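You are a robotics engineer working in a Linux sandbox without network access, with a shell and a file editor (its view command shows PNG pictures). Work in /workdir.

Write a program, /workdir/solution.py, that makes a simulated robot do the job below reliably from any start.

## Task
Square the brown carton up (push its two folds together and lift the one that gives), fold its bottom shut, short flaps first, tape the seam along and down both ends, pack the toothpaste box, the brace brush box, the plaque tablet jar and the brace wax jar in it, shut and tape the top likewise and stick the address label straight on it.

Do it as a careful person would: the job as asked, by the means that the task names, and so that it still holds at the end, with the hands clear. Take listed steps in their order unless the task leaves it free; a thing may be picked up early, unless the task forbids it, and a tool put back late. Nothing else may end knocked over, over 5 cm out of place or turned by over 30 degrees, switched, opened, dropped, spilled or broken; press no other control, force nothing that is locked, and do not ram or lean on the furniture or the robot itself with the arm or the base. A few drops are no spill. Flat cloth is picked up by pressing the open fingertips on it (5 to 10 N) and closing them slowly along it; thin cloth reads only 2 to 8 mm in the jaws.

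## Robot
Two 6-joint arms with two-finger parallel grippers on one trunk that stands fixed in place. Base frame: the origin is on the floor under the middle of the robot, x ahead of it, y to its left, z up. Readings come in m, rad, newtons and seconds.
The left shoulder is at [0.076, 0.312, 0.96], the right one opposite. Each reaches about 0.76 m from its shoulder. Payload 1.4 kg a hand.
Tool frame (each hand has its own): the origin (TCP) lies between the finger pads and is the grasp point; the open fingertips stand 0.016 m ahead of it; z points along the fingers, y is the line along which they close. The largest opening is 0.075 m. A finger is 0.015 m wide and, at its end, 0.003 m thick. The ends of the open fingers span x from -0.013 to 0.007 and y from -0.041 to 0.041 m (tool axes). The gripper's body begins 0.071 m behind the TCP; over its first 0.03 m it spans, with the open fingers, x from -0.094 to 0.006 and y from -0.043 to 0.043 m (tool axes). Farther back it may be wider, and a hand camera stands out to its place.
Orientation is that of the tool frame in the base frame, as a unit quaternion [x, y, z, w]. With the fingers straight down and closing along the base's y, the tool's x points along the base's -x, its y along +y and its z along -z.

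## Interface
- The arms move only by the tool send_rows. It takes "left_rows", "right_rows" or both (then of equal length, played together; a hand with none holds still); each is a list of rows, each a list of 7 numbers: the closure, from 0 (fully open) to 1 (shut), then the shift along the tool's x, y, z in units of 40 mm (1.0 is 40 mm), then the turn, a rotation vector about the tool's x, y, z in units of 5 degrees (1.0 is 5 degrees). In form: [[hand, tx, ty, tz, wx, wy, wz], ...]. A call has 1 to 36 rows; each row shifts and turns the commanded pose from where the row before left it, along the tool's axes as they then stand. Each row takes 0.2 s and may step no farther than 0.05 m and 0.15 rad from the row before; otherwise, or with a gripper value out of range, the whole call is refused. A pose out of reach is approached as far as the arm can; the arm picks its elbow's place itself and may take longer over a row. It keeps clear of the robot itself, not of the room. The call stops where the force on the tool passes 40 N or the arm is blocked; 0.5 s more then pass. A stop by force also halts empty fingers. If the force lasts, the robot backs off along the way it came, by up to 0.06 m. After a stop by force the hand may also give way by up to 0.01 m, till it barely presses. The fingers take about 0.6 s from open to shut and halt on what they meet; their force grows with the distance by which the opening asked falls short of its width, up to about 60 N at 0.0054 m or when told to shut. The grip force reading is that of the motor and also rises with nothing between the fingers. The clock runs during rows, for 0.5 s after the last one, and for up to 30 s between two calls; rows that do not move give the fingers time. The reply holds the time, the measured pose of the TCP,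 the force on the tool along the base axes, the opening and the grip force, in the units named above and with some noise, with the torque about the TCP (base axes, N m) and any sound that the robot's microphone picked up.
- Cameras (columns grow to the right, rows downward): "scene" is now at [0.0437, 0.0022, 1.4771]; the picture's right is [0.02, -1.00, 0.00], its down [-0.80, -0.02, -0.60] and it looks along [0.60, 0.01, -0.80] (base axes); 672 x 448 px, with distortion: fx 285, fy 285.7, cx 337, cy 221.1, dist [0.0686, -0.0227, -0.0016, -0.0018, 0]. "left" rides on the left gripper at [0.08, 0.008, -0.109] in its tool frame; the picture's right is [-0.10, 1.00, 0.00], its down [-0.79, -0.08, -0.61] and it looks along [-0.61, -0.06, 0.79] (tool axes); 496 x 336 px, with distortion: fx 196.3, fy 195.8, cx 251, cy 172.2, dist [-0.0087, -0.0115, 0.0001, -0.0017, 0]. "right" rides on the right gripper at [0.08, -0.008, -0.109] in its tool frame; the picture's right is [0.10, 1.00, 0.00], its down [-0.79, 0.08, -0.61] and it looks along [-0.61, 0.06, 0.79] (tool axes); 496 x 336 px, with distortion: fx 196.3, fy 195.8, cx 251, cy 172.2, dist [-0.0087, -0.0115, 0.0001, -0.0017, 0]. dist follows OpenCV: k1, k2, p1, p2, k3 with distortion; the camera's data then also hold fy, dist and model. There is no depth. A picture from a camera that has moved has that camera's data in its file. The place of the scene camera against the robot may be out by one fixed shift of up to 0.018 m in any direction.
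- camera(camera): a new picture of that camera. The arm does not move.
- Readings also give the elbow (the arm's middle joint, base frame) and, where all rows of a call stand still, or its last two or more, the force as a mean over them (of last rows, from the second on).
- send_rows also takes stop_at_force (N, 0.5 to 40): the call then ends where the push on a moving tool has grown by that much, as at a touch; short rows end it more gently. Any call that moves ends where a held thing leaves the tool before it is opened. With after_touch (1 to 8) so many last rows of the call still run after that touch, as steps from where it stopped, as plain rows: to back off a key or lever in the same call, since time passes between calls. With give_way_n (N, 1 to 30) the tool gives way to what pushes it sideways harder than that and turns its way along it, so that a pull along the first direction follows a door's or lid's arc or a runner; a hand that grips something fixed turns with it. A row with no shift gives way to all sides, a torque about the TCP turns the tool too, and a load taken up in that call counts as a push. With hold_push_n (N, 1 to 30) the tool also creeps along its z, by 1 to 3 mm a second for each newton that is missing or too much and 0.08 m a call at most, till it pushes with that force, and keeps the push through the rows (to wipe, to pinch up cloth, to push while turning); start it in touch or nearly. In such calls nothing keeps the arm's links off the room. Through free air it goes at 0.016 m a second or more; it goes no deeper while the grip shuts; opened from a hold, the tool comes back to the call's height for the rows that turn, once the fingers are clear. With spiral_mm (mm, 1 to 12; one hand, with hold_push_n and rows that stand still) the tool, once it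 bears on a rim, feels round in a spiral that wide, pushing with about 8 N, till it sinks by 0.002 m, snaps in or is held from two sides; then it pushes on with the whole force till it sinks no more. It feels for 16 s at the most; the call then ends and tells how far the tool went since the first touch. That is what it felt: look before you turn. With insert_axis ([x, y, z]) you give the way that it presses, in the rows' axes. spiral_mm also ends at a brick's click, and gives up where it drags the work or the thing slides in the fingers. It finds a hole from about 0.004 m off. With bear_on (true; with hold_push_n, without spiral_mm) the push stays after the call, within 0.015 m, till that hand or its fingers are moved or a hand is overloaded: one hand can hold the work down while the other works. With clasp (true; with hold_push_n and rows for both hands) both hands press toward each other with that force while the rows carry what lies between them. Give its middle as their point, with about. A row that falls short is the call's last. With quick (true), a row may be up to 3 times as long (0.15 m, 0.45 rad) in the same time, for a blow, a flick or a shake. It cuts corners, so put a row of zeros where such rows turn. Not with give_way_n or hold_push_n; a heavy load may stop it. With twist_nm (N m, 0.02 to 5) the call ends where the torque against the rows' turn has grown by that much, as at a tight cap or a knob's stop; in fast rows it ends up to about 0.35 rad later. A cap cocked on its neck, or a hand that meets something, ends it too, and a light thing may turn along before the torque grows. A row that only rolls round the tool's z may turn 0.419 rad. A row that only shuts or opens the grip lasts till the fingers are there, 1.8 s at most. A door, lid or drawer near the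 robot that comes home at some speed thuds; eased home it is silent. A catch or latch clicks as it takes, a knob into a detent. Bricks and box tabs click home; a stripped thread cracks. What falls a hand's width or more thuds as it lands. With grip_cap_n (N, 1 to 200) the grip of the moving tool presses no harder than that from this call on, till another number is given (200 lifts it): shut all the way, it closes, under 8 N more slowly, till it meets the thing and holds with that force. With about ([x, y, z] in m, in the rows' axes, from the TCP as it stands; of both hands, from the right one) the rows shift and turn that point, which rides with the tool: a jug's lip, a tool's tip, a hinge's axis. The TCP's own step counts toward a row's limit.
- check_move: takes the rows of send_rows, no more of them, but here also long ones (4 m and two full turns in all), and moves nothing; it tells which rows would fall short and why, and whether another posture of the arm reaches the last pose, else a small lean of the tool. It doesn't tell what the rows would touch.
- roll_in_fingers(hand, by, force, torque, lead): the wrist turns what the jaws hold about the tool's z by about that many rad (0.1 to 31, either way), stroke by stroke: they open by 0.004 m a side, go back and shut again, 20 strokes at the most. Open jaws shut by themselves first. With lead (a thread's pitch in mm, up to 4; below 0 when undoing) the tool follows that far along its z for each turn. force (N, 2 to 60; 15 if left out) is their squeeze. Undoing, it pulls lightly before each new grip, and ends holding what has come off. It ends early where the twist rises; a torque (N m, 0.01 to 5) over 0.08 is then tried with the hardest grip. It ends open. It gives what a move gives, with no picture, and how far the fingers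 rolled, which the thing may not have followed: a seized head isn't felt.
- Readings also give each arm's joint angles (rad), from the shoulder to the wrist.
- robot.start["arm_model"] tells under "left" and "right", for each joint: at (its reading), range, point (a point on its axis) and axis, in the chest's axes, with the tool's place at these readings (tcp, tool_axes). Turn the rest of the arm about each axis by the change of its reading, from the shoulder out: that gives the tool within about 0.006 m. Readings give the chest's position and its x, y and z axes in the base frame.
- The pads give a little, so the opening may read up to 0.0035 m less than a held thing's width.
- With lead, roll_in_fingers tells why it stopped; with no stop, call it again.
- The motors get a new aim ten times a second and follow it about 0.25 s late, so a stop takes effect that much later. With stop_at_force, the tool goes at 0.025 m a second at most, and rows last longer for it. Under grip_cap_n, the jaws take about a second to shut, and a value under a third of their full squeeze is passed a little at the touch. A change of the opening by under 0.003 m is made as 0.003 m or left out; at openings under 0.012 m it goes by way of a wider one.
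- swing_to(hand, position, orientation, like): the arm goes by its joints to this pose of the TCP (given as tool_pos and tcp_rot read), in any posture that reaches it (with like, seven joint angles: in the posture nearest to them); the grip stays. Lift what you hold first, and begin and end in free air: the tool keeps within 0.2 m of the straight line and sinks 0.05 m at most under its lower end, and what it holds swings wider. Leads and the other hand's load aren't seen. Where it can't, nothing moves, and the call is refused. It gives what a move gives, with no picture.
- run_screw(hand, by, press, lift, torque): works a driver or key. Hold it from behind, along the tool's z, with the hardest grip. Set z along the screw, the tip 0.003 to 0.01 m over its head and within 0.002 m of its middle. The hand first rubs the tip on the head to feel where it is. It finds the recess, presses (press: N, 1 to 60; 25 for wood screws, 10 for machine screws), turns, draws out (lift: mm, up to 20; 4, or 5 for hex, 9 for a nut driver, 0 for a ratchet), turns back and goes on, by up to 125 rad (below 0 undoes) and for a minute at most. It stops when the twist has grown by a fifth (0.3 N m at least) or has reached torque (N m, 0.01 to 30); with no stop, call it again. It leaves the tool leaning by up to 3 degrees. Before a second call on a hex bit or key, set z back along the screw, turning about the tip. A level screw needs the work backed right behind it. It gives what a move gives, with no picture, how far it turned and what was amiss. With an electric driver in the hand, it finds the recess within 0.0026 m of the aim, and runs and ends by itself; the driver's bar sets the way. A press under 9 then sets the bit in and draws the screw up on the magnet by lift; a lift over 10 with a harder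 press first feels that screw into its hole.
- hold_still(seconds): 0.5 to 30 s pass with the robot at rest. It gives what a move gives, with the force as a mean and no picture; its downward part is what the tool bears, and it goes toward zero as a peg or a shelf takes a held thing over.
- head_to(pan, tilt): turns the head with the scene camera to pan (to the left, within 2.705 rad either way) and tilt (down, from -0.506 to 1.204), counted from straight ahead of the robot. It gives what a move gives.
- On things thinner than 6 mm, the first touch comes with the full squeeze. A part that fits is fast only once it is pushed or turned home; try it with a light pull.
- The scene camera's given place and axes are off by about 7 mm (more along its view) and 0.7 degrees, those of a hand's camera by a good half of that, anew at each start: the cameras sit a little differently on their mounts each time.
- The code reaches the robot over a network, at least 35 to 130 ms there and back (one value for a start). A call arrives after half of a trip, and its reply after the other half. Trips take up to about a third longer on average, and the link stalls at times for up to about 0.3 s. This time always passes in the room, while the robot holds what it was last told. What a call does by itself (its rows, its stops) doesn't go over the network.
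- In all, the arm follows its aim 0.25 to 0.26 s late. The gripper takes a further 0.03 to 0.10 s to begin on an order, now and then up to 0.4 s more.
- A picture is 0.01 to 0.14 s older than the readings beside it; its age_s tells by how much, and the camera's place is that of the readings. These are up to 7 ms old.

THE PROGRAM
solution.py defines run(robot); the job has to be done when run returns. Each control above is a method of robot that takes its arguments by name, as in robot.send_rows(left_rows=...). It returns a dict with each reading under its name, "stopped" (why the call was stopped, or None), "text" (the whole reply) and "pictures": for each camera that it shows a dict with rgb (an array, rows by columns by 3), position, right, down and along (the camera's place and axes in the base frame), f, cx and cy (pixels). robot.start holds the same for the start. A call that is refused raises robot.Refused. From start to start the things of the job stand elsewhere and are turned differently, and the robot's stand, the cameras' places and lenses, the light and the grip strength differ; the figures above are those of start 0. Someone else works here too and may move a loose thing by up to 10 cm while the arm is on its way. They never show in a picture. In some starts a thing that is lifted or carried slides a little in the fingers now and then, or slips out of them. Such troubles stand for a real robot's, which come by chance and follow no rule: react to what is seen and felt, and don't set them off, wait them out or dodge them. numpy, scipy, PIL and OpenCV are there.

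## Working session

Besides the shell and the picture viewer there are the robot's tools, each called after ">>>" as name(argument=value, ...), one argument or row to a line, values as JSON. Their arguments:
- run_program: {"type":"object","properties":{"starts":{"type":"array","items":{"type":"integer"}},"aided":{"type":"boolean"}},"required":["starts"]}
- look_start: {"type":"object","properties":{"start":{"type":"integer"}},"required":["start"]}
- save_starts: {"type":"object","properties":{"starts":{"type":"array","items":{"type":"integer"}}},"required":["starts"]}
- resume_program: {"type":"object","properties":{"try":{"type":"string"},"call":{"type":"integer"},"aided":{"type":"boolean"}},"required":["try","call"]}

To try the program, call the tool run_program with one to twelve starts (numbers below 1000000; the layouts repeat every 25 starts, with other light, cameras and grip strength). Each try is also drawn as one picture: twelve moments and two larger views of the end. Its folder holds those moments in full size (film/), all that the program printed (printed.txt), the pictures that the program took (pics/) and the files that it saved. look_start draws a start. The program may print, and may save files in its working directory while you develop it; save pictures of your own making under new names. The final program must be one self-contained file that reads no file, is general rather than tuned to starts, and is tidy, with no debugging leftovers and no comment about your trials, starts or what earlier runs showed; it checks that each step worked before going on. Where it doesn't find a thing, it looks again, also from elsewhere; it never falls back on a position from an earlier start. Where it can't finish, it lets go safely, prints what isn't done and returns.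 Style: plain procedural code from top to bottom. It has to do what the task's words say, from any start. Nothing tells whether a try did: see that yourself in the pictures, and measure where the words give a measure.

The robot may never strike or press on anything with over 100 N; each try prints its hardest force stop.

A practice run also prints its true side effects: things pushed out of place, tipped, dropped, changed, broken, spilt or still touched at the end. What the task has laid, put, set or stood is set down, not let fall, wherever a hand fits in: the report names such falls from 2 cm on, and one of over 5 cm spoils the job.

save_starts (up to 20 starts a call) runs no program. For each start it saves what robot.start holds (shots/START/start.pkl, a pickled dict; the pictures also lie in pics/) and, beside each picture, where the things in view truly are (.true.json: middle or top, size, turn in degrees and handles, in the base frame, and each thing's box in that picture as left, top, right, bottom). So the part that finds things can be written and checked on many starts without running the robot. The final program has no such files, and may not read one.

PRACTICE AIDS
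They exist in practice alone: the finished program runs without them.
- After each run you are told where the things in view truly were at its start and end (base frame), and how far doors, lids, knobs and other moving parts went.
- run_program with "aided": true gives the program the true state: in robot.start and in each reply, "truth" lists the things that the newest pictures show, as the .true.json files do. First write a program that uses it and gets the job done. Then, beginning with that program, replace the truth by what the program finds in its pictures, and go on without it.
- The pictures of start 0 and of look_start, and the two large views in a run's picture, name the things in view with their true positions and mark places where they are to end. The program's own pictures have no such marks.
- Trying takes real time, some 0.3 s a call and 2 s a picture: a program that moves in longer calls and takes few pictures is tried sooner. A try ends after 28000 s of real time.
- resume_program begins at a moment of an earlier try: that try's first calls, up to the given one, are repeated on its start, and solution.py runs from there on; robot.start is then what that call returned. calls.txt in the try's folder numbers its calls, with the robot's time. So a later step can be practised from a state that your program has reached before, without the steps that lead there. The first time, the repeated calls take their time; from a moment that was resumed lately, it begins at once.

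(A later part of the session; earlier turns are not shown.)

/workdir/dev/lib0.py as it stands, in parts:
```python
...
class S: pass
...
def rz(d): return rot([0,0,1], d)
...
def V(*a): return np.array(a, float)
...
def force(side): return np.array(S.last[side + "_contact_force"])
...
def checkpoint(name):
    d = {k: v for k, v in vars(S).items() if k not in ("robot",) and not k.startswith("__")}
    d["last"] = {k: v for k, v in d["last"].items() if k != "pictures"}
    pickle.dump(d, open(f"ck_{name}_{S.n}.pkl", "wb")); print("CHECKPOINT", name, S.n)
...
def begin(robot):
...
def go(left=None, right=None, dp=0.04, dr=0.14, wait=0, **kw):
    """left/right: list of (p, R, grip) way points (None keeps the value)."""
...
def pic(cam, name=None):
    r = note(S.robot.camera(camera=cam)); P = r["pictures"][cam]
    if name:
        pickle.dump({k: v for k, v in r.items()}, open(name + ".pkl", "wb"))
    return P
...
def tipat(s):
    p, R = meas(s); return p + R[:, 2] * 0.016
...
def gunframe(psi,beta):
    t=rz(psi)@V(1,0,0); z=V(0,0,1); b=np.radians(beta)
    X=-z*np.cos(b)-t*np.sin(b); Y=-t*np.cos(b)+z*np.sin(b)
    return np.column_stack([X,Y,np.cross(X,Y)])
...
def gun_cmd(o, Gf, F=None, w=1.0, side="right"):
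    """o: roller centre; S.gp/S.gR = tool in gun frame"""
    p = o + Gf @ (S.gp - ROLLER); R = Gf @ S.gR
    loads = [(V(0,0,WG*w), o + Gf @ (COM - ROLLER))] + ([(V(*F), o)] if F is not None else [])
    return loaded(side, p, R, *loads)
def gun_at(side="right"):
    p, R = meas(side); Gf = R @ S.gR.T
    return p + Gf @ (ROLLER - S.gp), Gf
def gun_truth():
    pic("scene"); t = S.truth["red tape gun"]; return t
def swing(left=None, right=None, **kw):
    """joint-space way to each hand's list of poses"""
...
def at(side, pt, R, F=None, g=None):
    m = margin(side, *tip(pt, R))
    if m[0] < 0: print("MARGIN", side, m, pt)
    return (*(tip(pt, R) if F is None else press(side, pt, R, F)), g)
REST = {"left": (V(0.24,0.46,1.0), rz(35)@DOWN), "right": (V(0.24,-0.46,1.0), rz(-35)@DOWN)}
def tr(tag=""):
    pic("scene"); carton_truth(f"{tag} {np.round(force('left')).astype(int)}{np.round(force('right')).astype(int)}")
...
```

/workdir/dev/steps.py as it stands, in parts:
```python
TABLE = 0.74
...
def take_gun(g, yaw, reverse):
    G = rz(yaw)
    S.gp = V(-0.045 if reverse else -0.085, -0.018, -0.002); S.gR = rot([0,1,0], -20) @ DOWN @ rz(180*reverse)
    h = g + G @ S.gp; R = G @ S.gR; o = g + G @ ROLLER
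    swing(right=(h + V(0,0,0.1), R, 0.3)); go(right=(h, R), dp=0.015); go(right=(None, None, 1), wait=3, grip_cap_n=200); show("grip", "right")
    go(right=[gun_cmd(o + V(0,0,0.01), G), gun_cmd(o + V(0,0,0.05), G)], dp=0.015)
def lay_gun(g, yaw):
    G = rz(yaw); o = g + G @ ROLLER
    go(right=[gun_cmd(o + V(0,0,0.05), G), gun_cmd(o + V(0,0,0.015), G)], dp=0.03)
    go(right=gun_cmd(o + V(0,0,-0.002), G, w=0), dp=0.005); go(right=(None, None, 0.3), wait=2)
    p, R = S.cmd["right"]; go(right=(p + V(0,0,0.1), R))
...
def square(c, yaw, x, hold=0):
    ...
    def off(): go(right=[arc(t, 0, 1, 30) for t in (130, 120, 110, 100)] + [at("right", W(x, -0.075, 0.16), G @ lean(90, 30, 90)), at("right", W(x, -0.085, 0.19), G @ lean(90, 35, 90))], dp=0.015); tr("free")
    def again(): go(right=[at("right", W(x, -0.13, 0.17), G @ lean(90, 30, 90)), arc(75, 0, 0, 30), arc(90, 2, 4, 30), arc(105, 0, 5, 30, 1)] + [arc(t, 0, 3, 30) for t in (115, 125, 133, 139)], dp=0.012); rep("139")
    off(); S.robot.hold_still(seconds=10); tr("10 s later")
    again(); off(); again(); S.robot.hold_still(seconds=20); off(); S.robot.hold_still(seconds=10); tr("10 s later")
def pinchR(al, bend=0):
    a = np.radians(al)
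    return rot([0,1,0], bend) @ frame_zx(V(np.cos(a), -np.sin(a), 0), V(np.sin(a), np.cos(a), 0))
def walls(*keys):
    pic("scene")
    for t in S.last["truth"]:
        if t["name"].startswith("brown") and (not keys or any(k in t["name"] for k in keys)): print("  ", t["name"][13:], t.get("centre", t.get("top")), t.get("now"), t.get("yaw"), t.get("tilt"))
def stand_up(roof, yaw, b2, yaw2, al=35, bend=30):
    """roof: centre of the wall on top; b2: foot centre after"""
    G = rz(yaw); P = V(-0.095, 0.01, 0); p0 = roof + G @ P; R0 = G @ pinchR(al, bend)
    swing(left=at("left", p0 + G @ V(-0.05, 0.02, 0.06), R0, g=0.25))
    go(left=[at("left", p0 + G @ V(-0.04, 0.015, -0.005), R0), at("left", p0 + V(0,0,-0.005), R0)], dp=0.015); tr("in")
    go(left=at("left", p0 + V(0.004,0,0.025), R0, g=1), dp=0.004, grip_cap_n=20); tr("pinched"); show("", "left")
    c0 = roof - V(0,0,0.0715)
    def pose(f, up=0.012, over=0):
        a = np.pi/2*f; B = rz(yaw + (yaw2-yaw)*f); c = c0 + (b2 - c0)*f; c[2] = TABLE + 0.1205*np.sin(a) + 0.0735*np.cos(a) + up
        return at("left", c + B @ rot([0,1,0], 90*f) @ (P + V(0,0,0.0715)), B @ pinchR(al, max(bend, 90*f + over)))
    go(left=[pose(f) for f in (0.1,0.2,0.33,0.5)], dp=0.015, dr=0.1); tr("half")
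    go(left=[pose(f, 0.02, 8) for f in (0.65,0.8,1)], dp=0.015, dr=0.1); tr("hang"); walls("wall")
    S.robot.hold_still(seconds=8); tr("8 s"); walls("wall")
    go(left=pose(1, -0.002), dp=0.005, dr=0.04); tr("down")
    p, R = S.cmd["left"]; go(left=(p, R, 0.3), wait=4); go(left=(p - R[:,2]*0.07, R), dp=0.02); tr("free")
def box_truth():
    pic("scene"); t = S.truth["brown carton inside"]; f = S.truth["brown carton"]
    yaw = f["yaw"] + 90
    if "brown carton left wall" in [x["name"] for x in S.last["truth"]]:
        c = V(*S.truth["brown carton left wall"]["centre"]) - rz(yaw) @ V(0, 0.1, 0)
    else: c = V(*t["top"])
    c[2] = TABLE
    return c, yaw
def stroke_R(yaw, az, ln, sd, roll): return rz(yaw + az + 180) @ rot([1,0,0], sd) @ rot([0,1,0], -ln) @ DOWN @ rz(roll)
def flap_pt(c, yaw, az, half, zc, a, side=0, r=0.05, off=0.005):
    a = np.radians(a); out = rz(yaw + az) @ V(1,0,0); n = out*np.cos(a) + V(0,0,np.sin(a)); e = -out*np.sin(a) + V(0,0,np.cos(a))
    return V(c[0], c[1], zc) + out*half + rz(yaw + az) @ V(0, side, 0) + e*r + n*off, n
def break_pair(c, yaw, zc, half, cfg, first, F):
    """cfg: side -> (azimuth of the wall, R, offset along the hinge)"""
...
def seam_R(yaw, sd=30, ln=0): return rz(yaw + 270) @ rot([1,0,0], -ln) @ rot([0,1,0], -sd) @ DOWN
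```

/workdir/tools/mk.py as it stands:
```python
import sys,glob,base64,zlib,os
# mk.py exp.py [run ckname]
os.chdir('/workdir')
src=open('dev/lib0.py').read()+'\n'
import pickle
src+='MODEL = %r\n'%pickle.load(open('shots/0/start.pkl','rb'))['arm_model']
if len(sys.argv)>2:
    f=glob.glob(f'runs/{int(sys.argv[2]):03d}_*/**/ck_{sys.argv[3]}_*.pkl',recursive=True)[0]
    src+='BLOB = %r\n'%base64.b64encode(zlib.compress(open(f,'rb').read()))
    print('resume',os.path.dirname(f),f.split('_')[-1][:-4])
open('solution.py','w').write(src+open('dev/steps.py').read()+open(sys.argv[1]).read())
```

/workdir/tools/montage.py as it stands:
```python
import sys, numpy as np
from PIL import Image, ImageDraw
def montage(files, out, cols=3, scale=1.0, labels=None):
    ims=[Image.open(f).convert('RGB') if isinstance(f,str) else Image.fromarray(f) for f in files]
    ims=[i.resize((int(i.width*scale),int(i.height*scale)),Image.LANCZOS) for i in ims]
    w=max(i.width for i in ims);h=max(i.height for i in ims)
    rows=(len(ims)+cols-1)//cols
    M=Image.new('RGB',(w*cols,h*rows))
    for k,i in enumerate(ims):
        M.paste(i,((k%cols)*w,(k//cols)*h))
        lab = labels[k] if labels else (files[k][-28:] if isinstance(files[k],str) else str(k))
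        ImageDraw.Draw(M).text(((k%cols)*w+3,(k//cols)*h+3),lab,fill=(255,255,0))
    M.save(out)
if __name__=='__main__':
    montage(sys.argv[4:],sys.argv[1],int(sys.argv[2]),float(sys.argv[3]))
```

```bash
cd /workdir
cat runs/041_start1/printed.txt; ls runs/041_start1/pics runs/041_start1/film; cat tools/last.py; cat dev/off.py dev/coll.py dev/geom.py
```

```text
[0.418 0.    0.74 ] 41.0
[111] 25 [42 46 51][ 71 -42  28] [5 4 4][-4 -7  0] BBF=25 FBF=5 LBF=92 LW=87 RBF=89 RW=87 |[364 -45 861] -46 90
[113] 65 [23 45 32][ 73 -42  26] [2 2 7][-1 -2  0] BBF=61 FBF=3 LBF=92 LW=87 RBF=89 RW=87 |[365 -45 861] -46 90
[115] swap [65 41 29][ 85 -41  55] [ 0 -1  1][-1  0  0] BBF=29 FBF=2 LBF=92 LW=87 RBF=89 RW=87 |[363 -50 861] -45 90
[117] 25 [48 41 26][ 45 -45  60] [4 4 2][-4 -4  2] BBF=40 FBF=32 LBF=92 LW=87 RBF=89 RW=87 |[364 -47 861] -46 90
[119] 65 [53 41 27][ 21 -47  30] [0 0 1][0 0 4] BBF=34 FBF=71 LBF=92 LW=87 RBF=88 RW=87 |[364 -47 861] -46 90
[121] both [38 41 40][ 24 -46  41] [1 2 2][-3 -1  2] BBF=42 FBF=59 LBF=89 LW=88 RBF=88 RW=88 |[365 -46 861] -46 90
CHECKPOINT e 121
[123] N down [0 1 7][-4 -2 10] BBF=69 FBF=90 FTF=3 LBF=90 LW=88 RBF=90 RW=88 |[364 -48 861] -46 90
[125] N aside [-1  1  8][0 4 9] BBF=70 FBF=90 FTF=5 LBF=90 LW=88 RBF=90 RW=88 |[361 -50 861] -46 90
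[127] opened [3 1 4][-2  2 11] BBF=90 FBF=90 FTF=6 LBF=90 LW=88 RBF=90 RW=88 |[360 -51 861] -46 90
[129] pressed [ 3  2 18][-2  0 11] BBF=90 FBF=90 FTF=6 LBF=90 LW=88 RBF=90 RW=88 |[360 -51 861] -46 90
[132] alone [ 1  3 18][ 0  1 -2] BBF=90 BTF=-7 FBF=53 LBF=90 LW=88 RBF=90 RW=88 |[354 -58 860] -46 89
CHECKPOINT f 132
runs/041_start1/film:
00_133s.png
01_133s.png
02_144s.png
03_151s.png
04_156s.png
05_161s.png
06_168s.png
07_172s.png
08_177s.png
09_181s.png
10_192s.png
11_192s.png

runs/041_start1/pics:
135_scene.json
135_scene.png
137_scene.json
137_scene.png
142_scene.json
142_scene.png
144_scene.json
144_scene.png
146_scene.json
146_scene.png
148_scene.json
148_scene.png
150_scene.json
150_scene.png
152_scene.json
152_scene.png
154_scene.json
154_scene.png
156_scene.json
156_scene.png
158_scene.json
158_scene.png
160_scene.json
160_scene.png
164_scene.json
164_scene.png
import sys,glob,os
sys.path.insert(0,'/workdir/tools')
from montage import montage
import argparse
ap=argparse.ArgumentParser();ap.add_argument('-r',default=None);ap.add_argument('-c',type=int,default=3);ap.add_argument('-s',type=float,default=1.0)
ap.add_argument('-k',default='');ap.add_argument('-a',type=int,default=0);ap.add_argument('-b',type=int,default=999);ap.add_argument('--crop',default=None);ap.add_argument('--film',action='store_true');ap.add_argument('-o',default='/workdir/tmp/m.png')
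ap.add_argument('-i',default=None)
a=ap.parse_args()
runs=sorted(glob.glob('/workdir/runs/*'),key=lambda p:int(os.path.basename(p).split('_')[0]))
run=runs[-1] if a.r is None else [r for r in runs if int(os.path.basename(r).split('_')[0])==int(a.r)][0]
fs=sorted(glob.glob(run+('/film/*' if a.film else '/pics/*')+a.k+'*.png'),key=lambda p:int(os.path.basename(p).split('_')[0]))
if not a.film: fs=[f for f in fs if not os.path.basename(f).startswith('000')]
fs=fs[a.a:a.b]
if a.i: fs=[fs[int(i)] for i in a.i.split(',')]
from PIL import Image;import numpy as np
ims=[]
for f in fs:
    im=Image.open(f).convert('RGB')
    if a.crop and ('scene' in f or a.film or a.k): im=im.crop(tuple(map(int,a.crop.split(','))))
    ims.append(np.array(im))
montage(ims,a.o,a.c,a.s,[os.path.basename(f)[:-4] for f in fs]);print(run,len(fs))
import sys,pickle
sys.path.insert(0,'/workdir/dev')
from lib0 import *
S.model=pickle.load(open('/workdir/shots/0/start.pkl','rb'))['arm_model']
np.set_printoptions(precision=3,suppress=True,linewidth=200)
def feas(side,p,R,q0=None):
    """returns (ok, q, min margin deg, reason)"""
    best=None
    seeds=[q0] if q0 is not None else []
    az=np.arctan2(p[1]-(0.3 if side=='left' else -0.3),p[0]-0.06)
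    seeds+=[V(az,0.4,1.6,0.8,1.57,0),V(az,0.2,1.2,0,1.57,1.5),V(az,0.2,1.2,0,1.57,-1.5)]
    for q in seeds:
        q,e=ik(side,p,R,q)
        L=limits(side); m=np.minimum(q-L[:,0],L[:,1]-q)
        sc=-e*1000 if e>1e-3 else np.degrees(m.min())
        if best is None or sc>best[0]: best=(sc,q,e,int(np.argmin(m)))
        if e<1e-3: break
    sc,q,e,j=best
    if e>1e-3: return False,q,sc,f"J{j+1}"
    _,_,pts,_=fk(side,q); cam=p+R@V(0.088,0,-0.118); j4=pts[3]
    if (cam[0]<0.18 and cam[2]<0.88) or (j4[0]<0.21 and j4[2]<0.92) or (j4[0]<0.17 and j4[2]<0.96): return False,q,-1,"body"
    return True,q,sc,f"J{j+1}"
def gunframe(psi,beta):
    t=rz(psi)@V(1,0,0); z=V(0,0,1); b=np.radians(beta)
    X=-z*np.cos(b)-t*np.sin(b); Y=-t*np.cos(b)+z*np.sin(b)
    return np.column_stack([X,Y,np.cross(X,Y)])
def gunhand(roller,Gf,lam,flip,gx):
    return roller+Gf@V(gx-0.141,0.032,0), Gf@rot([0,1,0],-lam)@DOWN@rz(flip)
import sys; sys.path.insert(0,'/workdir/dev')
from off import *
from geom import hand_parts, edges
import functools
@functools.lru_cache(None)
def cloud(w,side):
    E=edges(hand_parts(w,side)); P=[]
    for a,b in E:
        n=int(np.linalg.norm(b-a)/0.006)+1; P+= [a+(b-a)*k/n for k in range(n+1)]
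    return np.unique(np.round(P,4),axis=0)
def panels(c,yaw,zc,ang):
    """ang: fold angles dict L,R,N,F ; panel=(origin,e1,e2,half1,len2)"""
    out={}
    for k,az,half,w in (("L",90,0.1,0.067),("R",270,0.1,0.067),("N",180,0.07,0.098),("F",0,0.07,0.098)):
        o=rz(yaw+az)@V(1,0,0); t=rz(90)@o; h=V(c[0],c[1],zc)+o*half; a=np.radians(ang.get(k,0))
        out[k]=(h,t,-o*np.sin(a)+V(0,0,np.cos(a)),w,0.07); out["w"+k]=(h,t,V(0,0,-1),w+0.003,zc-0.74)
    return out
def dist(P,pan):
    h,t,e,w,l=pan; d=P-h; a=np.clip(d@t,-w,w); b=np.clip(d@e,0,l)
    return np.linalg.norm(d-np.outer(a,t)-np.outer(b,e),axis=1)
def world(side,pt,R,w=0.0):
    C=cloud(w,side); p,_=tip(pt,R); return p+C@R.T, C
def clearance(side,pt,R,pans,active=(),w=0.0,near=0.03):
    P,C=world(side,pt,R,w); best=(1,"")
    for k,pan in pans.items():
        Q=P[C[:,2]<0.016-near] if k in active else P
        best=min(best,(dist(Q,pan).min(),k))
    return best
from scipy.spatial import cKDTree
def hh(A,B): return cKDTree(A[::2]).query(B[::2])[0].min()
def stroke_R(yaw, az, ln, sd, roll): return rz(yaw + az + 180) @ rot([1,0,0], sd) @ rot([0,1,0], -ln) @ DOWN @ rz(roll)
def flap_pt(c, yaw, az, half, zc, a, side=0, r=0.05, off=0.005):
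    a = np.radians(a); out = rz(yaw + az) @ V(1,0,0); n = out*np.cos(a) + V(0,0,np.sin(a)); e = -out*np.sin(a) + V(0,0,np.cos(a))
    return V(c[0], c[1], zc) + out*half + rz(yaw + az) @ V(0, side, 0) + e*r + n*off
import numpy as np, cv2
from scipy.spatial.transform import Rotation as Rot
def project(P, X):
    X=np.atleast_2d(X); C=np.array([P["right"],P["down"],P["along"]])
    q=(X-P["position"])@C.T; x,y=q[:,0]/q[:,2],q[:,1]/q[:,2]
    k1,k2,p1,p2,k3=P["dist"]; r=x*x+y*y; s=1+k1*r+k2*r*r+k3*r**3
    return np.c_[P["cx"]+P["f"]*(x*s+2*p1*x*y+p2*(r+2*x*x)),P["cy"]+P["fy"]*(y*s+p1*(r+2*y*y)+2*p2*x*y)]
def rect(z,x0,x1,y0,y1): return [(x0,y0,z),(x1,y0,z),(x1,y1,z),(x0,y1,z)]
def ring(z,cx,r,n=10): return [(cx+r*np.cos(a),r*np.sin(a),z) for a in np.linspace(0,2*np.pi,n,endpoint=False)]
def hand_parts(w,side):
    """list of lofts (lists of rings) in tool frame"""
    parts=[]
    for s in (1,-1):
        parts.append([rect(z,x0,x1,s*(w/2),s*(w/2+t)) for z,x0,x1,t in [(0.016,-0.008,0.005,0.003),(-0.005,-0.02,0.006,0.007),(-0.03,-0.04,0.006,0.017),(-0.05,-0.065,0.006,0.025),(-0.058,-0.088,0.006,0.026),(-0.072,-0.088,0.006,0.026)]])
    parts.append([rect(z,-0.094,0.006,-0.046,0.046) for z in (-0.066,-0.09)])
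    parts.append([ring(z,-0.044,0.03) for z in (-0.09,-0.13,-0.17,-0.2)])
    s=1 if side=="left" else -1
    parts.append([rect(z,0.075,0.105,0.008*s-0.013,0.008*s+0.013) for z in (-0.102,-0.135)])
    parts.append([[(x,0.008*s*f+a,-0.125+b) for a,b in((-.004,-.004),(.004,-.004),(.004,.004),(-.004,.004))] for x,f in((-0.015,0),(0.08,1))])
    return [np.array(p) for p in parts]
def edges(parts):
    E=[]
    for L in parts:
        for r in L: E+=[(r[i],r[(i+1)%len(r)]) for i in range(len(r))]
        for a,b in zip(L[:-1],L[1:]): E+=list(zip(a,b))
    return np.array(E)
```

```bash
cd /workdir && python3 tools/last.py -r 41 -k scene -c 3 -s 2 --crop 230,120,470,340
```

```text
/workdir/runs/041_start1 13
```

View /workdir/tmp/m.png

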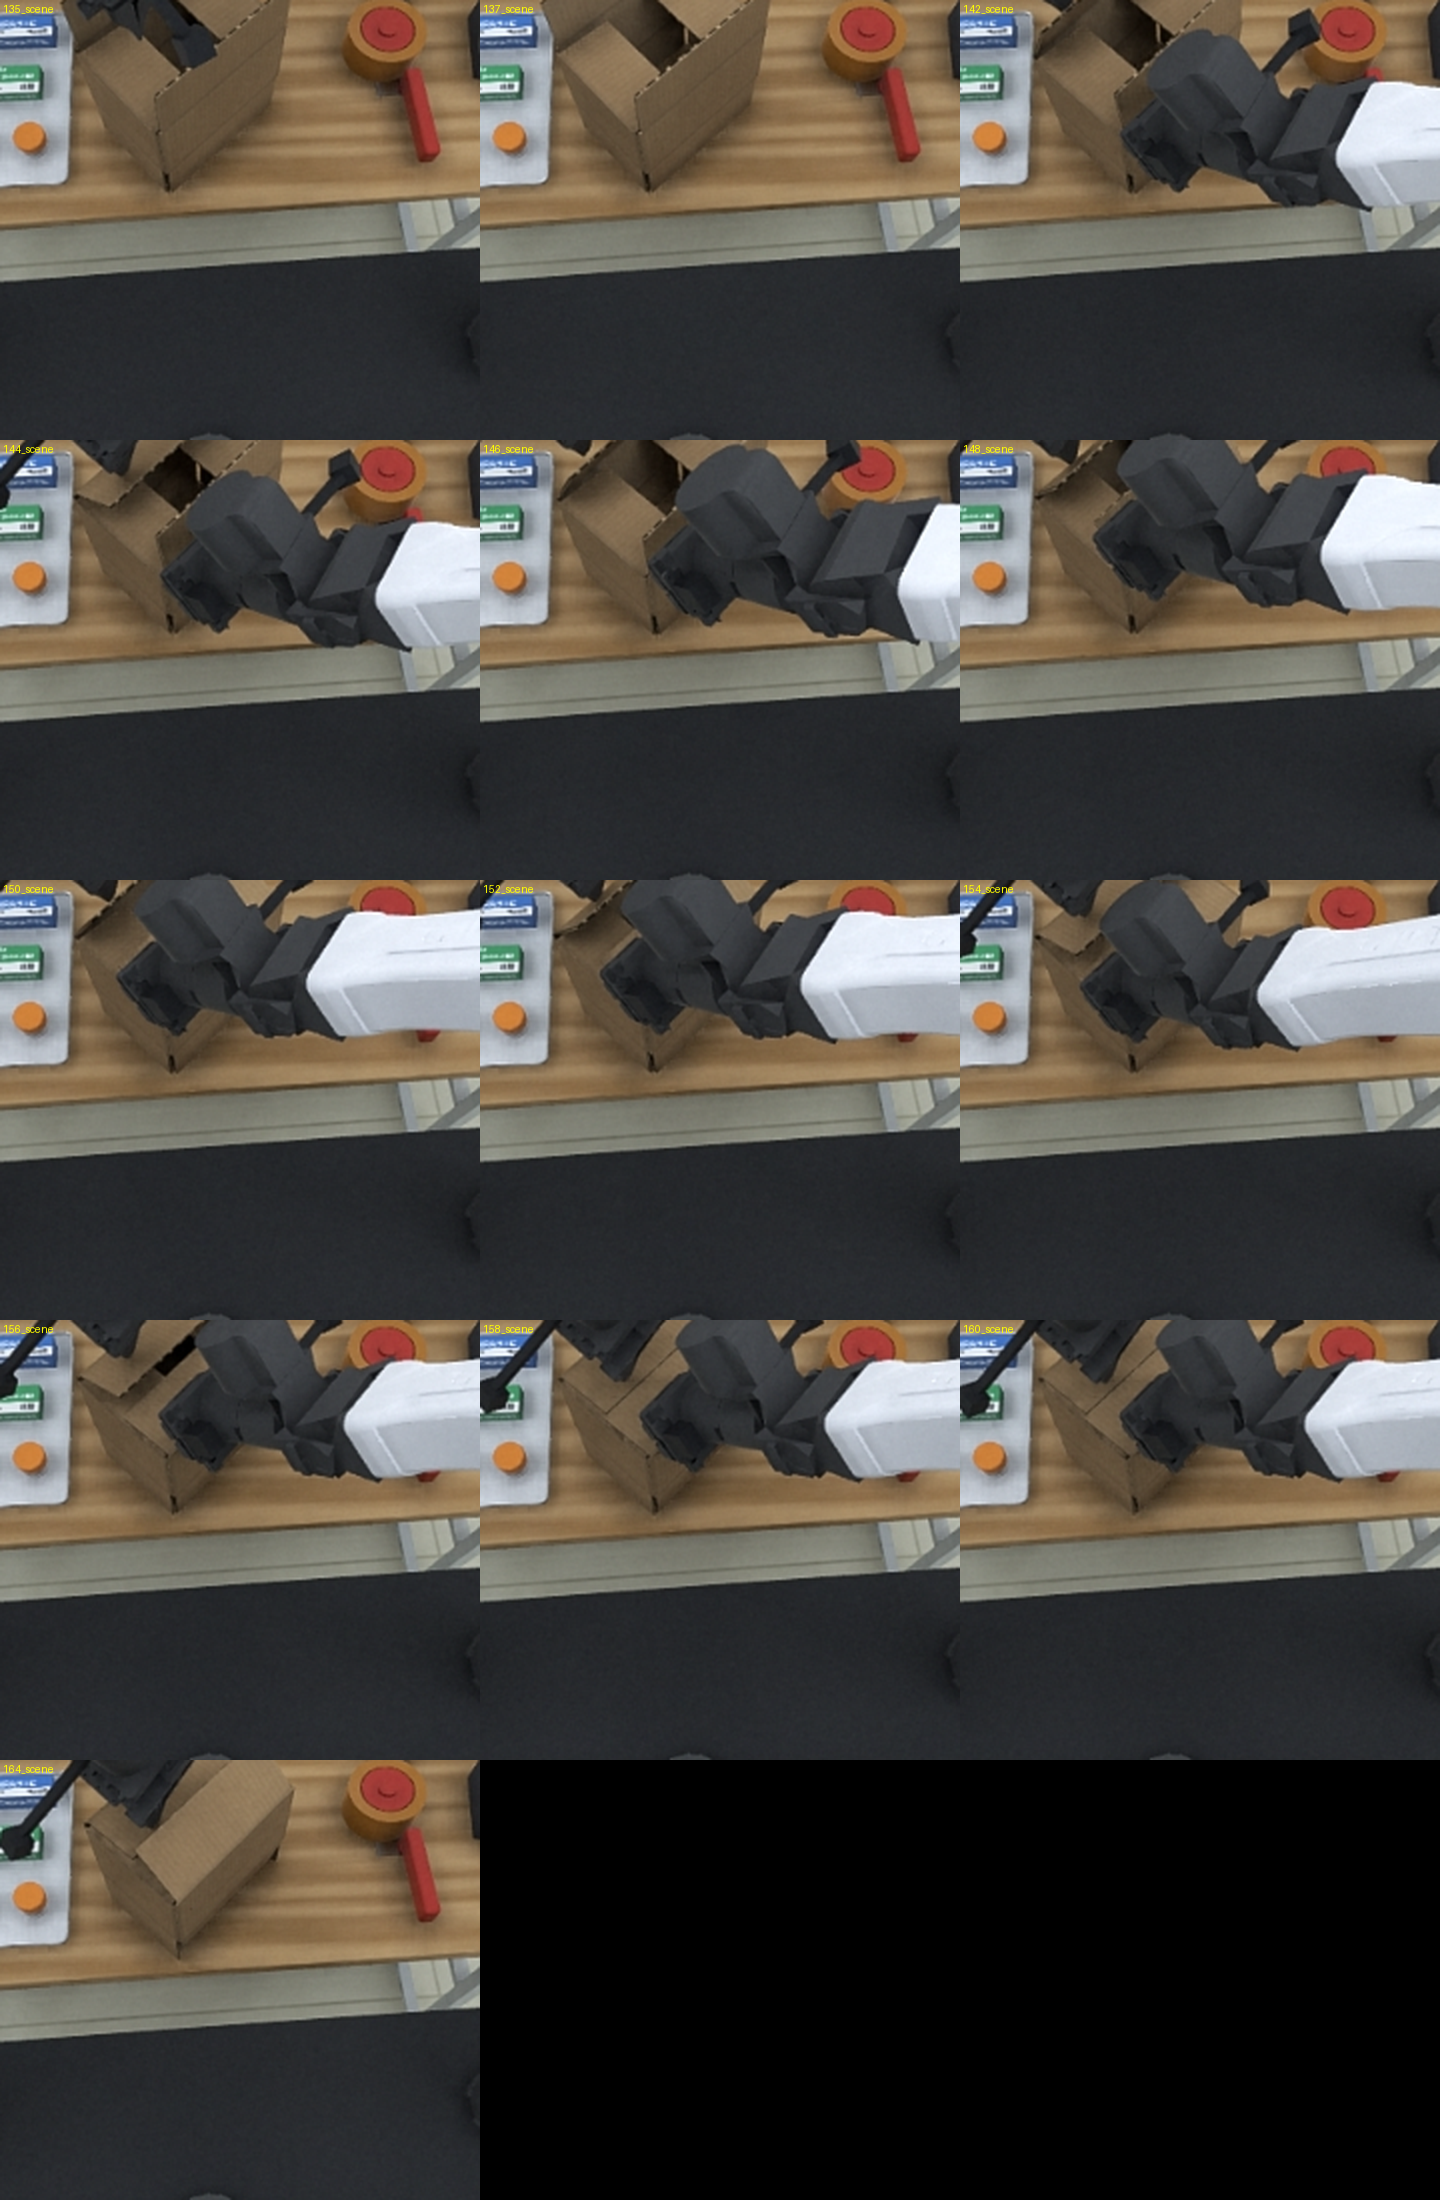

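View /workdir/start0/pics/000_scene.png

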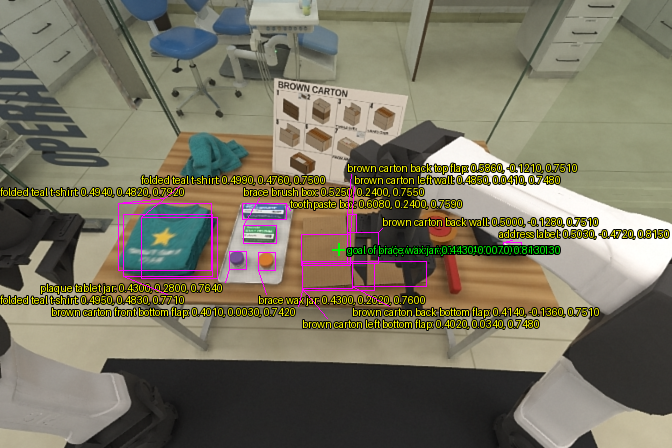

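```bash
cd /workdir && python3 tools/last.py -r 41 -k scene -c 2 -s 5 --crop 240,70,400,220 -i 9,10,11,12; cat runs/041_start1/calls.txt | tail -30
```

```text
/workdir/runs/041_start1 4
103 128.1 s camera
104 132.7 s send_rows
105 132.8 s camera
106 136.5 s send_rows
107 136.6 s camera
108 144.3 s send_rows
109 145.9 s send_rows
110 151.2 s send_rows
111 151.4 s camera
112 153.4 s send_rows
113 153.6 s camera
114 156.3 s send_rows
115 156.4 s camera
116 160.9 s send_rows
117 161.0 s camera
118 164.3 s send_rows
119 164.4 s camera
120 167.7 s send_rows
121 167.8 s camera
122 172.2 s send_rows
123 172.3 s camera
124 175.2 s send_rows
125 175.3 s camera
126 177.2 s send_rows
127 177.3 s camera
128 181.2 s send_rows
129 181.3 s camera
130 184.3 s send_rows
131 191.4 s send_rows
132 191.6 s camera
```

View /workdir/tmp/m.png

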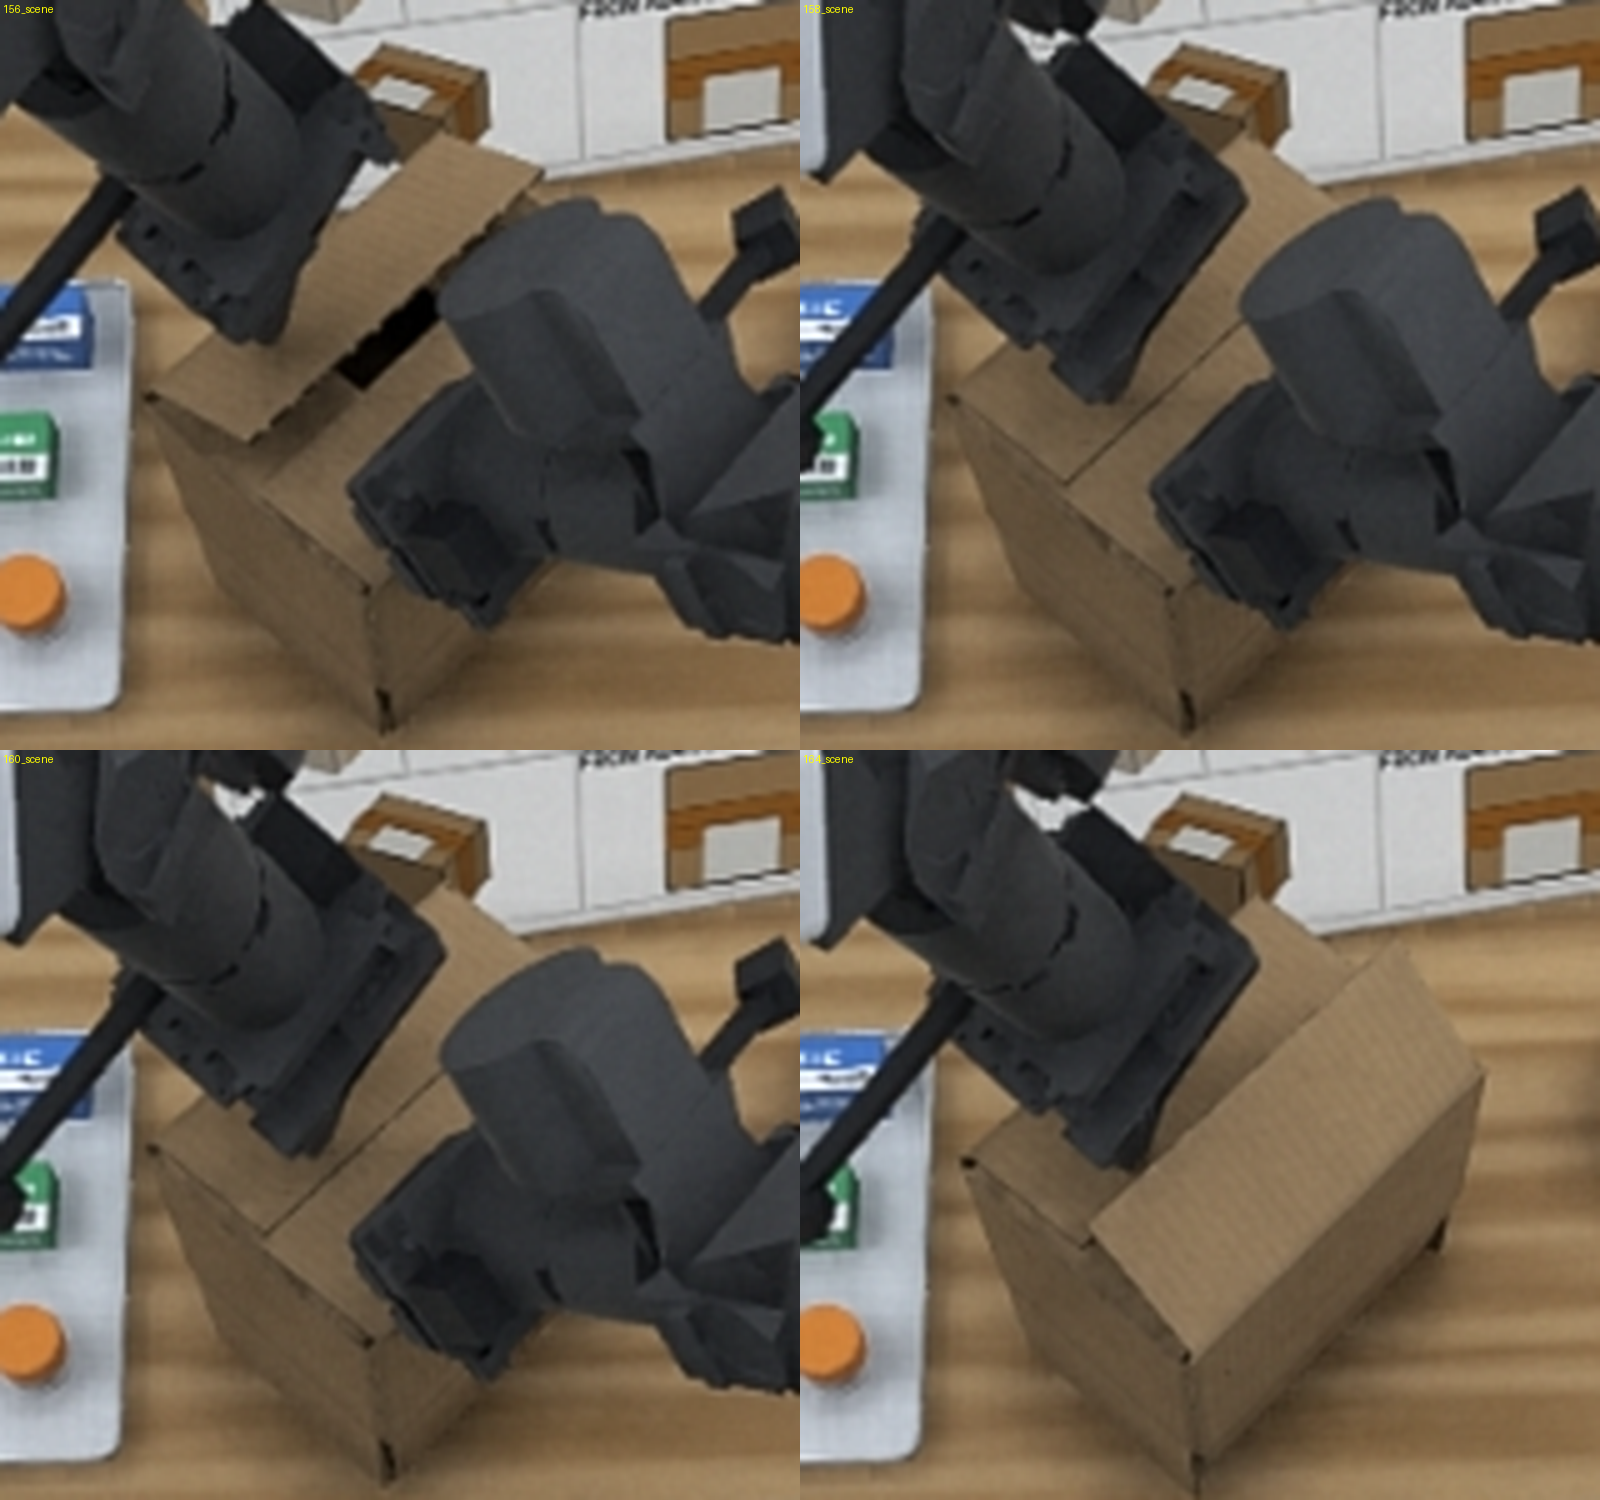

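```bash
cd /workdir && ls runs/027_start1 runs/028_start1; sed -n '/^def run/,$p' runs/027_start1/solution.py 2>/dev/null; cat runs/027_start1/printed.txt | tail -30; sed -n '/^def run/,$p' runs/028_start1/solution.py
```

```text
runs/027_start1:
calls.txt
ck_g_18.pkl
film
film.png
pics
printed.txt
solution.py

runs/028_start1:
calls.txt
ck_h_100.pkl
film
film.png
pics
printed.txt
solution.py
def run(robot):
    begin(robot); S.log=[]; S.model=MODEL; S.grip["right"]=0.8
    go(right=tip(V(0.36,-0.2,0.98),DOWN))
    g=V(0.479,-0.353,0.769); G=rz(14)
    S.gp=V(-0.075,-0.018,-0.002); S.gR=rot([0,1,0],-20)@DOWN
    h=g+G@S.gp; R=G@S.gR
    go(right=(h+V(0,0,0.08),R,0.3)); go(right=(h,R),dp=0.015); go(right=(None,None,1),wait=3); show("grip","right")
    o=g+G@ROLLER
    go(right=[gun_cmd(o+V(0,0,0.01),G),gun_cmd(o+V(0,0,0.08),G)],dp=0.015); print(gun_at()[0]-o-V(0,0,0.08))
    G2=rz(75); o2=V(0.35,-0.385,0.769)+G2@(ROLLER-V(-0.045,-0.018,0))
    go(right=[gun_cmd(o2+V(0,0,0.08),G2),gun_cmd(o2+V(0,0,0.015),G2)],dp=0.03); print(gun_at()[0]-o2-V(0,0,0.015))
    go(right=gun_cmd(o2+V(0,0,-0.002),G2,w=0),dp=0.005); go(right=(None,None,0.3),wait=2)
    p,R=S.cmd["right"]; go(right=(p+V(0,0,0.09),R)); t=gun_truth(); print(t)
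    g=V(*t["centre"]); G=rz(t["yaw"]); S.gp=V(-0.045,-0.018,-0.002); S.gR=rot([0,1,0],-20)@DOWN@rz(180)
    h=g+G@S.gp; R=G@S.gR
    go(right=[(h+V(0,0,0.1),DOWN),(h+V(0,0,0.08),R)],dr=0.14); pic("right"); go(right=(h,R),dp=0.015); go(right=(None,None,1),wait=3); show("grip","right"); pic("right")
    o=g+G@ROLLER
    go(right=[gun_cmd(o+V(0,0,0.01),G),gun_cmd(o+V(0,0,0.12),G)],dp=0.015); print(gun_at()[0]-o-V(0,0,0.12))
    o=V(0.50,-0.27,0.80); Gf=gunframe(130,10)
    go(right=gun_cmd(o,Gf),dp=0.03,dr=0.1); print(gun_at()[0]-o); print(gun_truth()); show("up","right")
    checkpoint("g")
[4] grip | r p=[ 0.422 -0.388  0.779] e=[11  0 12] r=[ 0.3 -2.4  0.3] F=[-1.8  1.   5.6] w=0.0218
[0.003 0.001 0.   ]
[ 0.003 -0.     0.003]
{'name': 'red tape gun', 'centre': [0.35, -0.345, 0.769], 'size': [0.307, 0.125, 0.058], 'yaw': 76.0, 'tilt': 0, 'foot_top_z': [0.74, 0.798], 'handles': [[0.344, -0.44, 0.769]]}
[14] grip | r p=[ 0.358 -0.393  0.768] e=[2 0 1] r=[ 0.2 -0.3  0.4] F=[-0.2  0.4  0.1] w=0.0218
[0.001 0.001 0.   ]
[ 0. -0.  0.]
{'name': 'red tape gun', 'centre': [0.521, -0.286, 0.946], 'size': [0.307, 0.125, 0.058], 'yaw': -38.0, 'tilt': 92, 'foot_top_z': [0.783, 1.109], 'handles': [[0.497, -0.263, 1.035]]}
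[18] up | r p=[ 0.5   -0.269  0.989] e=[-13  -1 -32] r=[ 1.6  6.9 -1.2] F=[-1.6  0.6 -5. ] w=0.0218
CHECKPOINT g 18
def run(robot):
    begin(robot); S.log=[]; S.model=MODEL; S.n=90
    t=rz(130)@V(1,0,0); Z=gunframe(130,0)[:,2]; o=V(0.50,-0.27,0.7525)
    def st(tag):
        p,Gf=gun_at(); d=p-o; b=np.degrees(np.arctan2(-Gf[:,0]@t,-Gf[2,0])); F=force("right")
        print(f"{tag} s={d@t*1000:.0f} side={d@Z*1000:.0f} h={d[2]*1000:.0f} b={b:.0f} Ft={F@t:.1f} Fs={F@Z:.1f} Fz={F[2]+4:.1f} w={S.last['right_gripper_width']:.4f}", S.last.get("sound") or "")
    p,R=peek(V(0.36,-0.03,0.99),V(0.47,-0.2,0.70),"left",[-1,0,0]); print(margin("left",p,R))
    go(left=(p,R,0)); pic("left")
    go(right=gun_cmd(o+V(0,0,0.015),gunframe(130,10)),dp=0.01); st("above")
    r=go(right=gun_cmd(o,gunframe(130,10),(0,0,-6)),dp=0.005); st("press"); txt(r)
    for s in (0.02,0.04,0.07,0.1):
        r=go(right=gun_cmd(o+t*s,gunframe(130,10),(0,0,-6)),dp=0.006); st(f"roll{s}"); txt(r)
    pic("left"); pic("scene"); print([k for k in S.truth if "carton" not in k]); print(S.truth["red tape gun"])
    checkpoint("h")
    for b in (-10,-25,-40):
        r=go(right=gun_cmd(o+t*0.1,gunframe(130,b),(0,0,-3)),dp=0.01); st(f"tilt{b}"); txt(r)
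    pic("left")
    for h in (0.02,0.05,0.1):
        r=go(right=gun_cmd(o+t*0.11+V(0,0,h),gunframe(130,-40)),dp=0.01); st(f"up{h}"); txt(r); pic("left")
```

```bash
cd /workdir && python3 - <<'EOF'
import json,glob
f=sorted(glob.glob('shots/1/pics/*scene.true.json'))[0]
for t in json.load(open(f)) if isinstance(json.load(open(f)),list) else json.load(open(f))['things']: print({k:v for k,v in t.items() if k!='box'})
EOF
```

```text
{'name': 'brown carton', 'centre': [0.454, 0.01, 0.742], 'size': [0.2, 0.101, 0.004], 'yaw': -90.0, 'tilt': 0, 'foot_top_z': [0.74, 0.743]}
{'name': 'toothpaste box', 'centre': [0.559, 0.249, 0.759], 'size': [0.125, 0.036, 0.03], 'yaw': -91.0, 'tilt': 0, 'foot_top_z': [0.744, 0.774]}
{'name': 'brown carton inside', 'top': [0.409, 0.01, 0.813], 'size': [0.188, 0.128], 'yaw': -90.0}
{'name': 'brace brush box', 'centre': [0.476, 0.251, 0.755], 'size': [0.09, 0.045, 0.022], 'yaw': -91.0, 'tilt': 0, 'foot_top_z': [0.744, 0.766]}
{'name': 'plaque tablet jar', 'centre': [0.382, 0.292, 0.764], 'size': [0.038, 0.038, 0.04], 'yaw': -91.0, 'tilt': 0, 'foot_top_z': [0.744, 0.784]}
{'name': 'brace wax jar', 'centre': [0.381, 0.214, 0.76], 'size': [0.042, 0.042, 0.032], 'yaw': -91.0, 'tilt': 0, 'foot_top_z': [0.744, 0.776]}
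{'name': 'address label', 'centre': [0.452, -0.475, 0.815], 'size': [0.066, 0.102, 0.0], 'yaw': -99.0, 'tilt': 0, 'foot_top_z': [0.814, 0.816]}
{'name': 'folded teal t-shirt', 'centre': [0.444, 0.482, 0.792], 'size': [0.189, 0.229, 0.021], 'yaw': -90.0, 'tilt': 0, 'foot_top_z': [0.782, 0.802]}
{'name': 'folded teal t-shirt', 'centre': [0.445, 0.483, 0.771], 'size': [0.189, 0.229, 0.021], 'yaw': -89.0, 'tilt': 0, 'foot_top_z': [0.758, 0.783]}
{'name': 'label feeder', 'centre': [0.483, -0.479, 0.777], 'size': [0.12, 0.118, 0.075], 'yaw': -99.0, 'tilt': 0, 'foot_top_z': [0.74, 0.815]}
{'name': 'folded teal t-shirt', 'centre': [0.449, 0.476, 0.75], 'size': [0.189, 0.229, 0.021], 'yaw': -91.0, 'tilt': 0, 'foot_top_z': [0.738, 0.762]}
{'name': 'red tape gun', 'centre': [0.463, -0.299, 0.769], 'size': [0.307, 0.125, 0.058], 'yaw': 2.0, 'tilt': 0, 'foot_top_z': [0.74, 0.798], 'handles': [[0.37, -0.32, 0.769]]}
{'name': 'brown carton back bottom flap', 'centre': [0.368, -0.13, 0.751], 'handles': [[0.34, -0.162, 0.751]], 'moves': 'turns', 'axis': [0.0, -1.0, 0.0], 'pivot': [0.403, -0.13, 0.751], 'now': 0.0, 'shut_open': [90.0, 0.0]}
{'name': 'white goods tray', 'centre': [0.461, 0.251, 0.745], 'size': [0.17, 0.28, 0.011], 'yaw': -91.0, 'tilt': 0, 'foot_top_z': [0.74, 0.751]}
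{'name': 'brown carton back wall', 'centre': [0.454, -0.13, 0.751], 'moves': 'turns', 'axis': [-1.0, 0.0, 0.0], 'pivot': [0.454, -0.23, 0.749], 'now': 178.0, 'shut_open': [90.0, 0.0]}
```

```bash
cd /workdir && python3 - <<'EOF'
s=open('dev/steps.py').read()
i=s.index("    def again():"); j=s.index("def pinchR")
s=s[:i]+"    off()\n"+s[j:]
s=s.replace("""    S.robot.hold_still(seconds=8); tr("8 s"); walls("wall")\n""","")
s+='''
def gun_now():
    t = gun_truth(); return V(*t["centre"]) + rz(t["yaw"]) @ V(0.0, 0.0, 0), t["yaw"]
def gun_state(c, yaw, zc, tag=""):
    p, Gf = gun_at(); B = rz(yaw); d = B.T @ (p - V(c[0], c[1], zc)); t = B[:, 1]
    b = np.degrees(np.arctan2(-Gf[:,0] @ t, -Gf[2,0])); F = B.T @ (force("right") + V(0,0,4))
    print(f"[{S.n}] {tag} vuz={np.round(d*1000).astype(int)} b={b:.0f} F={np.round(F,1)} w={S.last['right_gripper_width']:.4f}", S.last.get("sound") or "")
'''
open('dev/steps.py','w').write(s)
EOF
cat > dev/e1.py <<'EOF'
def run(robot):
    begin(robot); S.log=[]
    c=V(0.414,-0.003,TABLE); yaw=44; zc=0.9135
    RL=seam_R(yaw); U=lambda v,u,z: V(c[0],c[1],zc)+rz(yaw)@V(v,u,z); RR=stroke_R(yaw,180,50,0,-90)
    cfg={"left":(0,RL,0.04),"right":(180,RR,-0.04)}
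    def pose(s, a, r, F=0, off=0.005, up=0):
        az, R, sd = cfg[s]; p, n = flap_pt(c, yaw, az, 0.07, zc, a, sd, r, off)
        return at(s, p + V(0,0,up), R, -n*F, 1)
    go(right=[pose("right",75,0.05,5),pose("right",90,0.045,9,0.0)],left=[pose("left",75,0.05,5),pose("left",90,0.045,9,0.0)],dp=0.005); tr("both down")
    go(right=[pose("right",70,0.04,0,0.01),pose("right",50,0.04,0,0.02),pose("right",50,0.04,0,0.04,0.04)],left=[pose("left",70,0.04,0,0.01),pose("left",50,0.04,0,0.02),pose("left",50,0.04,0,0.04,0.04)],dp=0.01)
    swing(**REST); tr("free")
    g,gy=gun_now(); take_gun(g,gy,False)
    g2=V(0.35,-0.385,0.769)+rz(75)@V(0.045,0.018,0); lay_gun(g2,75)
    p,R=S.cmd["right"]; g,gy=gun_now(); print(g,gy)
    take_gun(g,gy,True)
    o=g+rz(gy)@ROLLER; go(right=gun_cmd(o+V(0,0,0.12),rz(gy)),dp=0.02)
    c,yaw=box_truth(); print(c,yaw); S.c=c; S.yaw=yaw
    go(right=gun_cmd(U(0,-0.17,-0.05),gunframe(yaw+90,0)),dp=0.03,dr=0.1); gun_state(c,yaw,zc,"up"); print(gun_truth())
    checkpoint("e")
    RL=seam_R(yaw,45); gL=0.2
    swing(left=at("left",U(0,0.075,0.09),RL,g=gL)); pic("left")
    go(left=at("left",U(0,0.075,0.04),RL),dp=0.015)
    go(left=[at("left",U(0,0.075,0.02),RL,(0,0,-6)),at("left",U(0,0.075,0.004),RL,(0,0,-16))],dp=0.005); tr("straddle"); print(rz(yaw).T@(tipat("left")-U(0,0,0))); pic("left"); pic("right")
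    checkpoint("f")
EOF
python3 tools/mk.py dev/e1.py 41 e
```

```text
resume runs/041_start1 121
```

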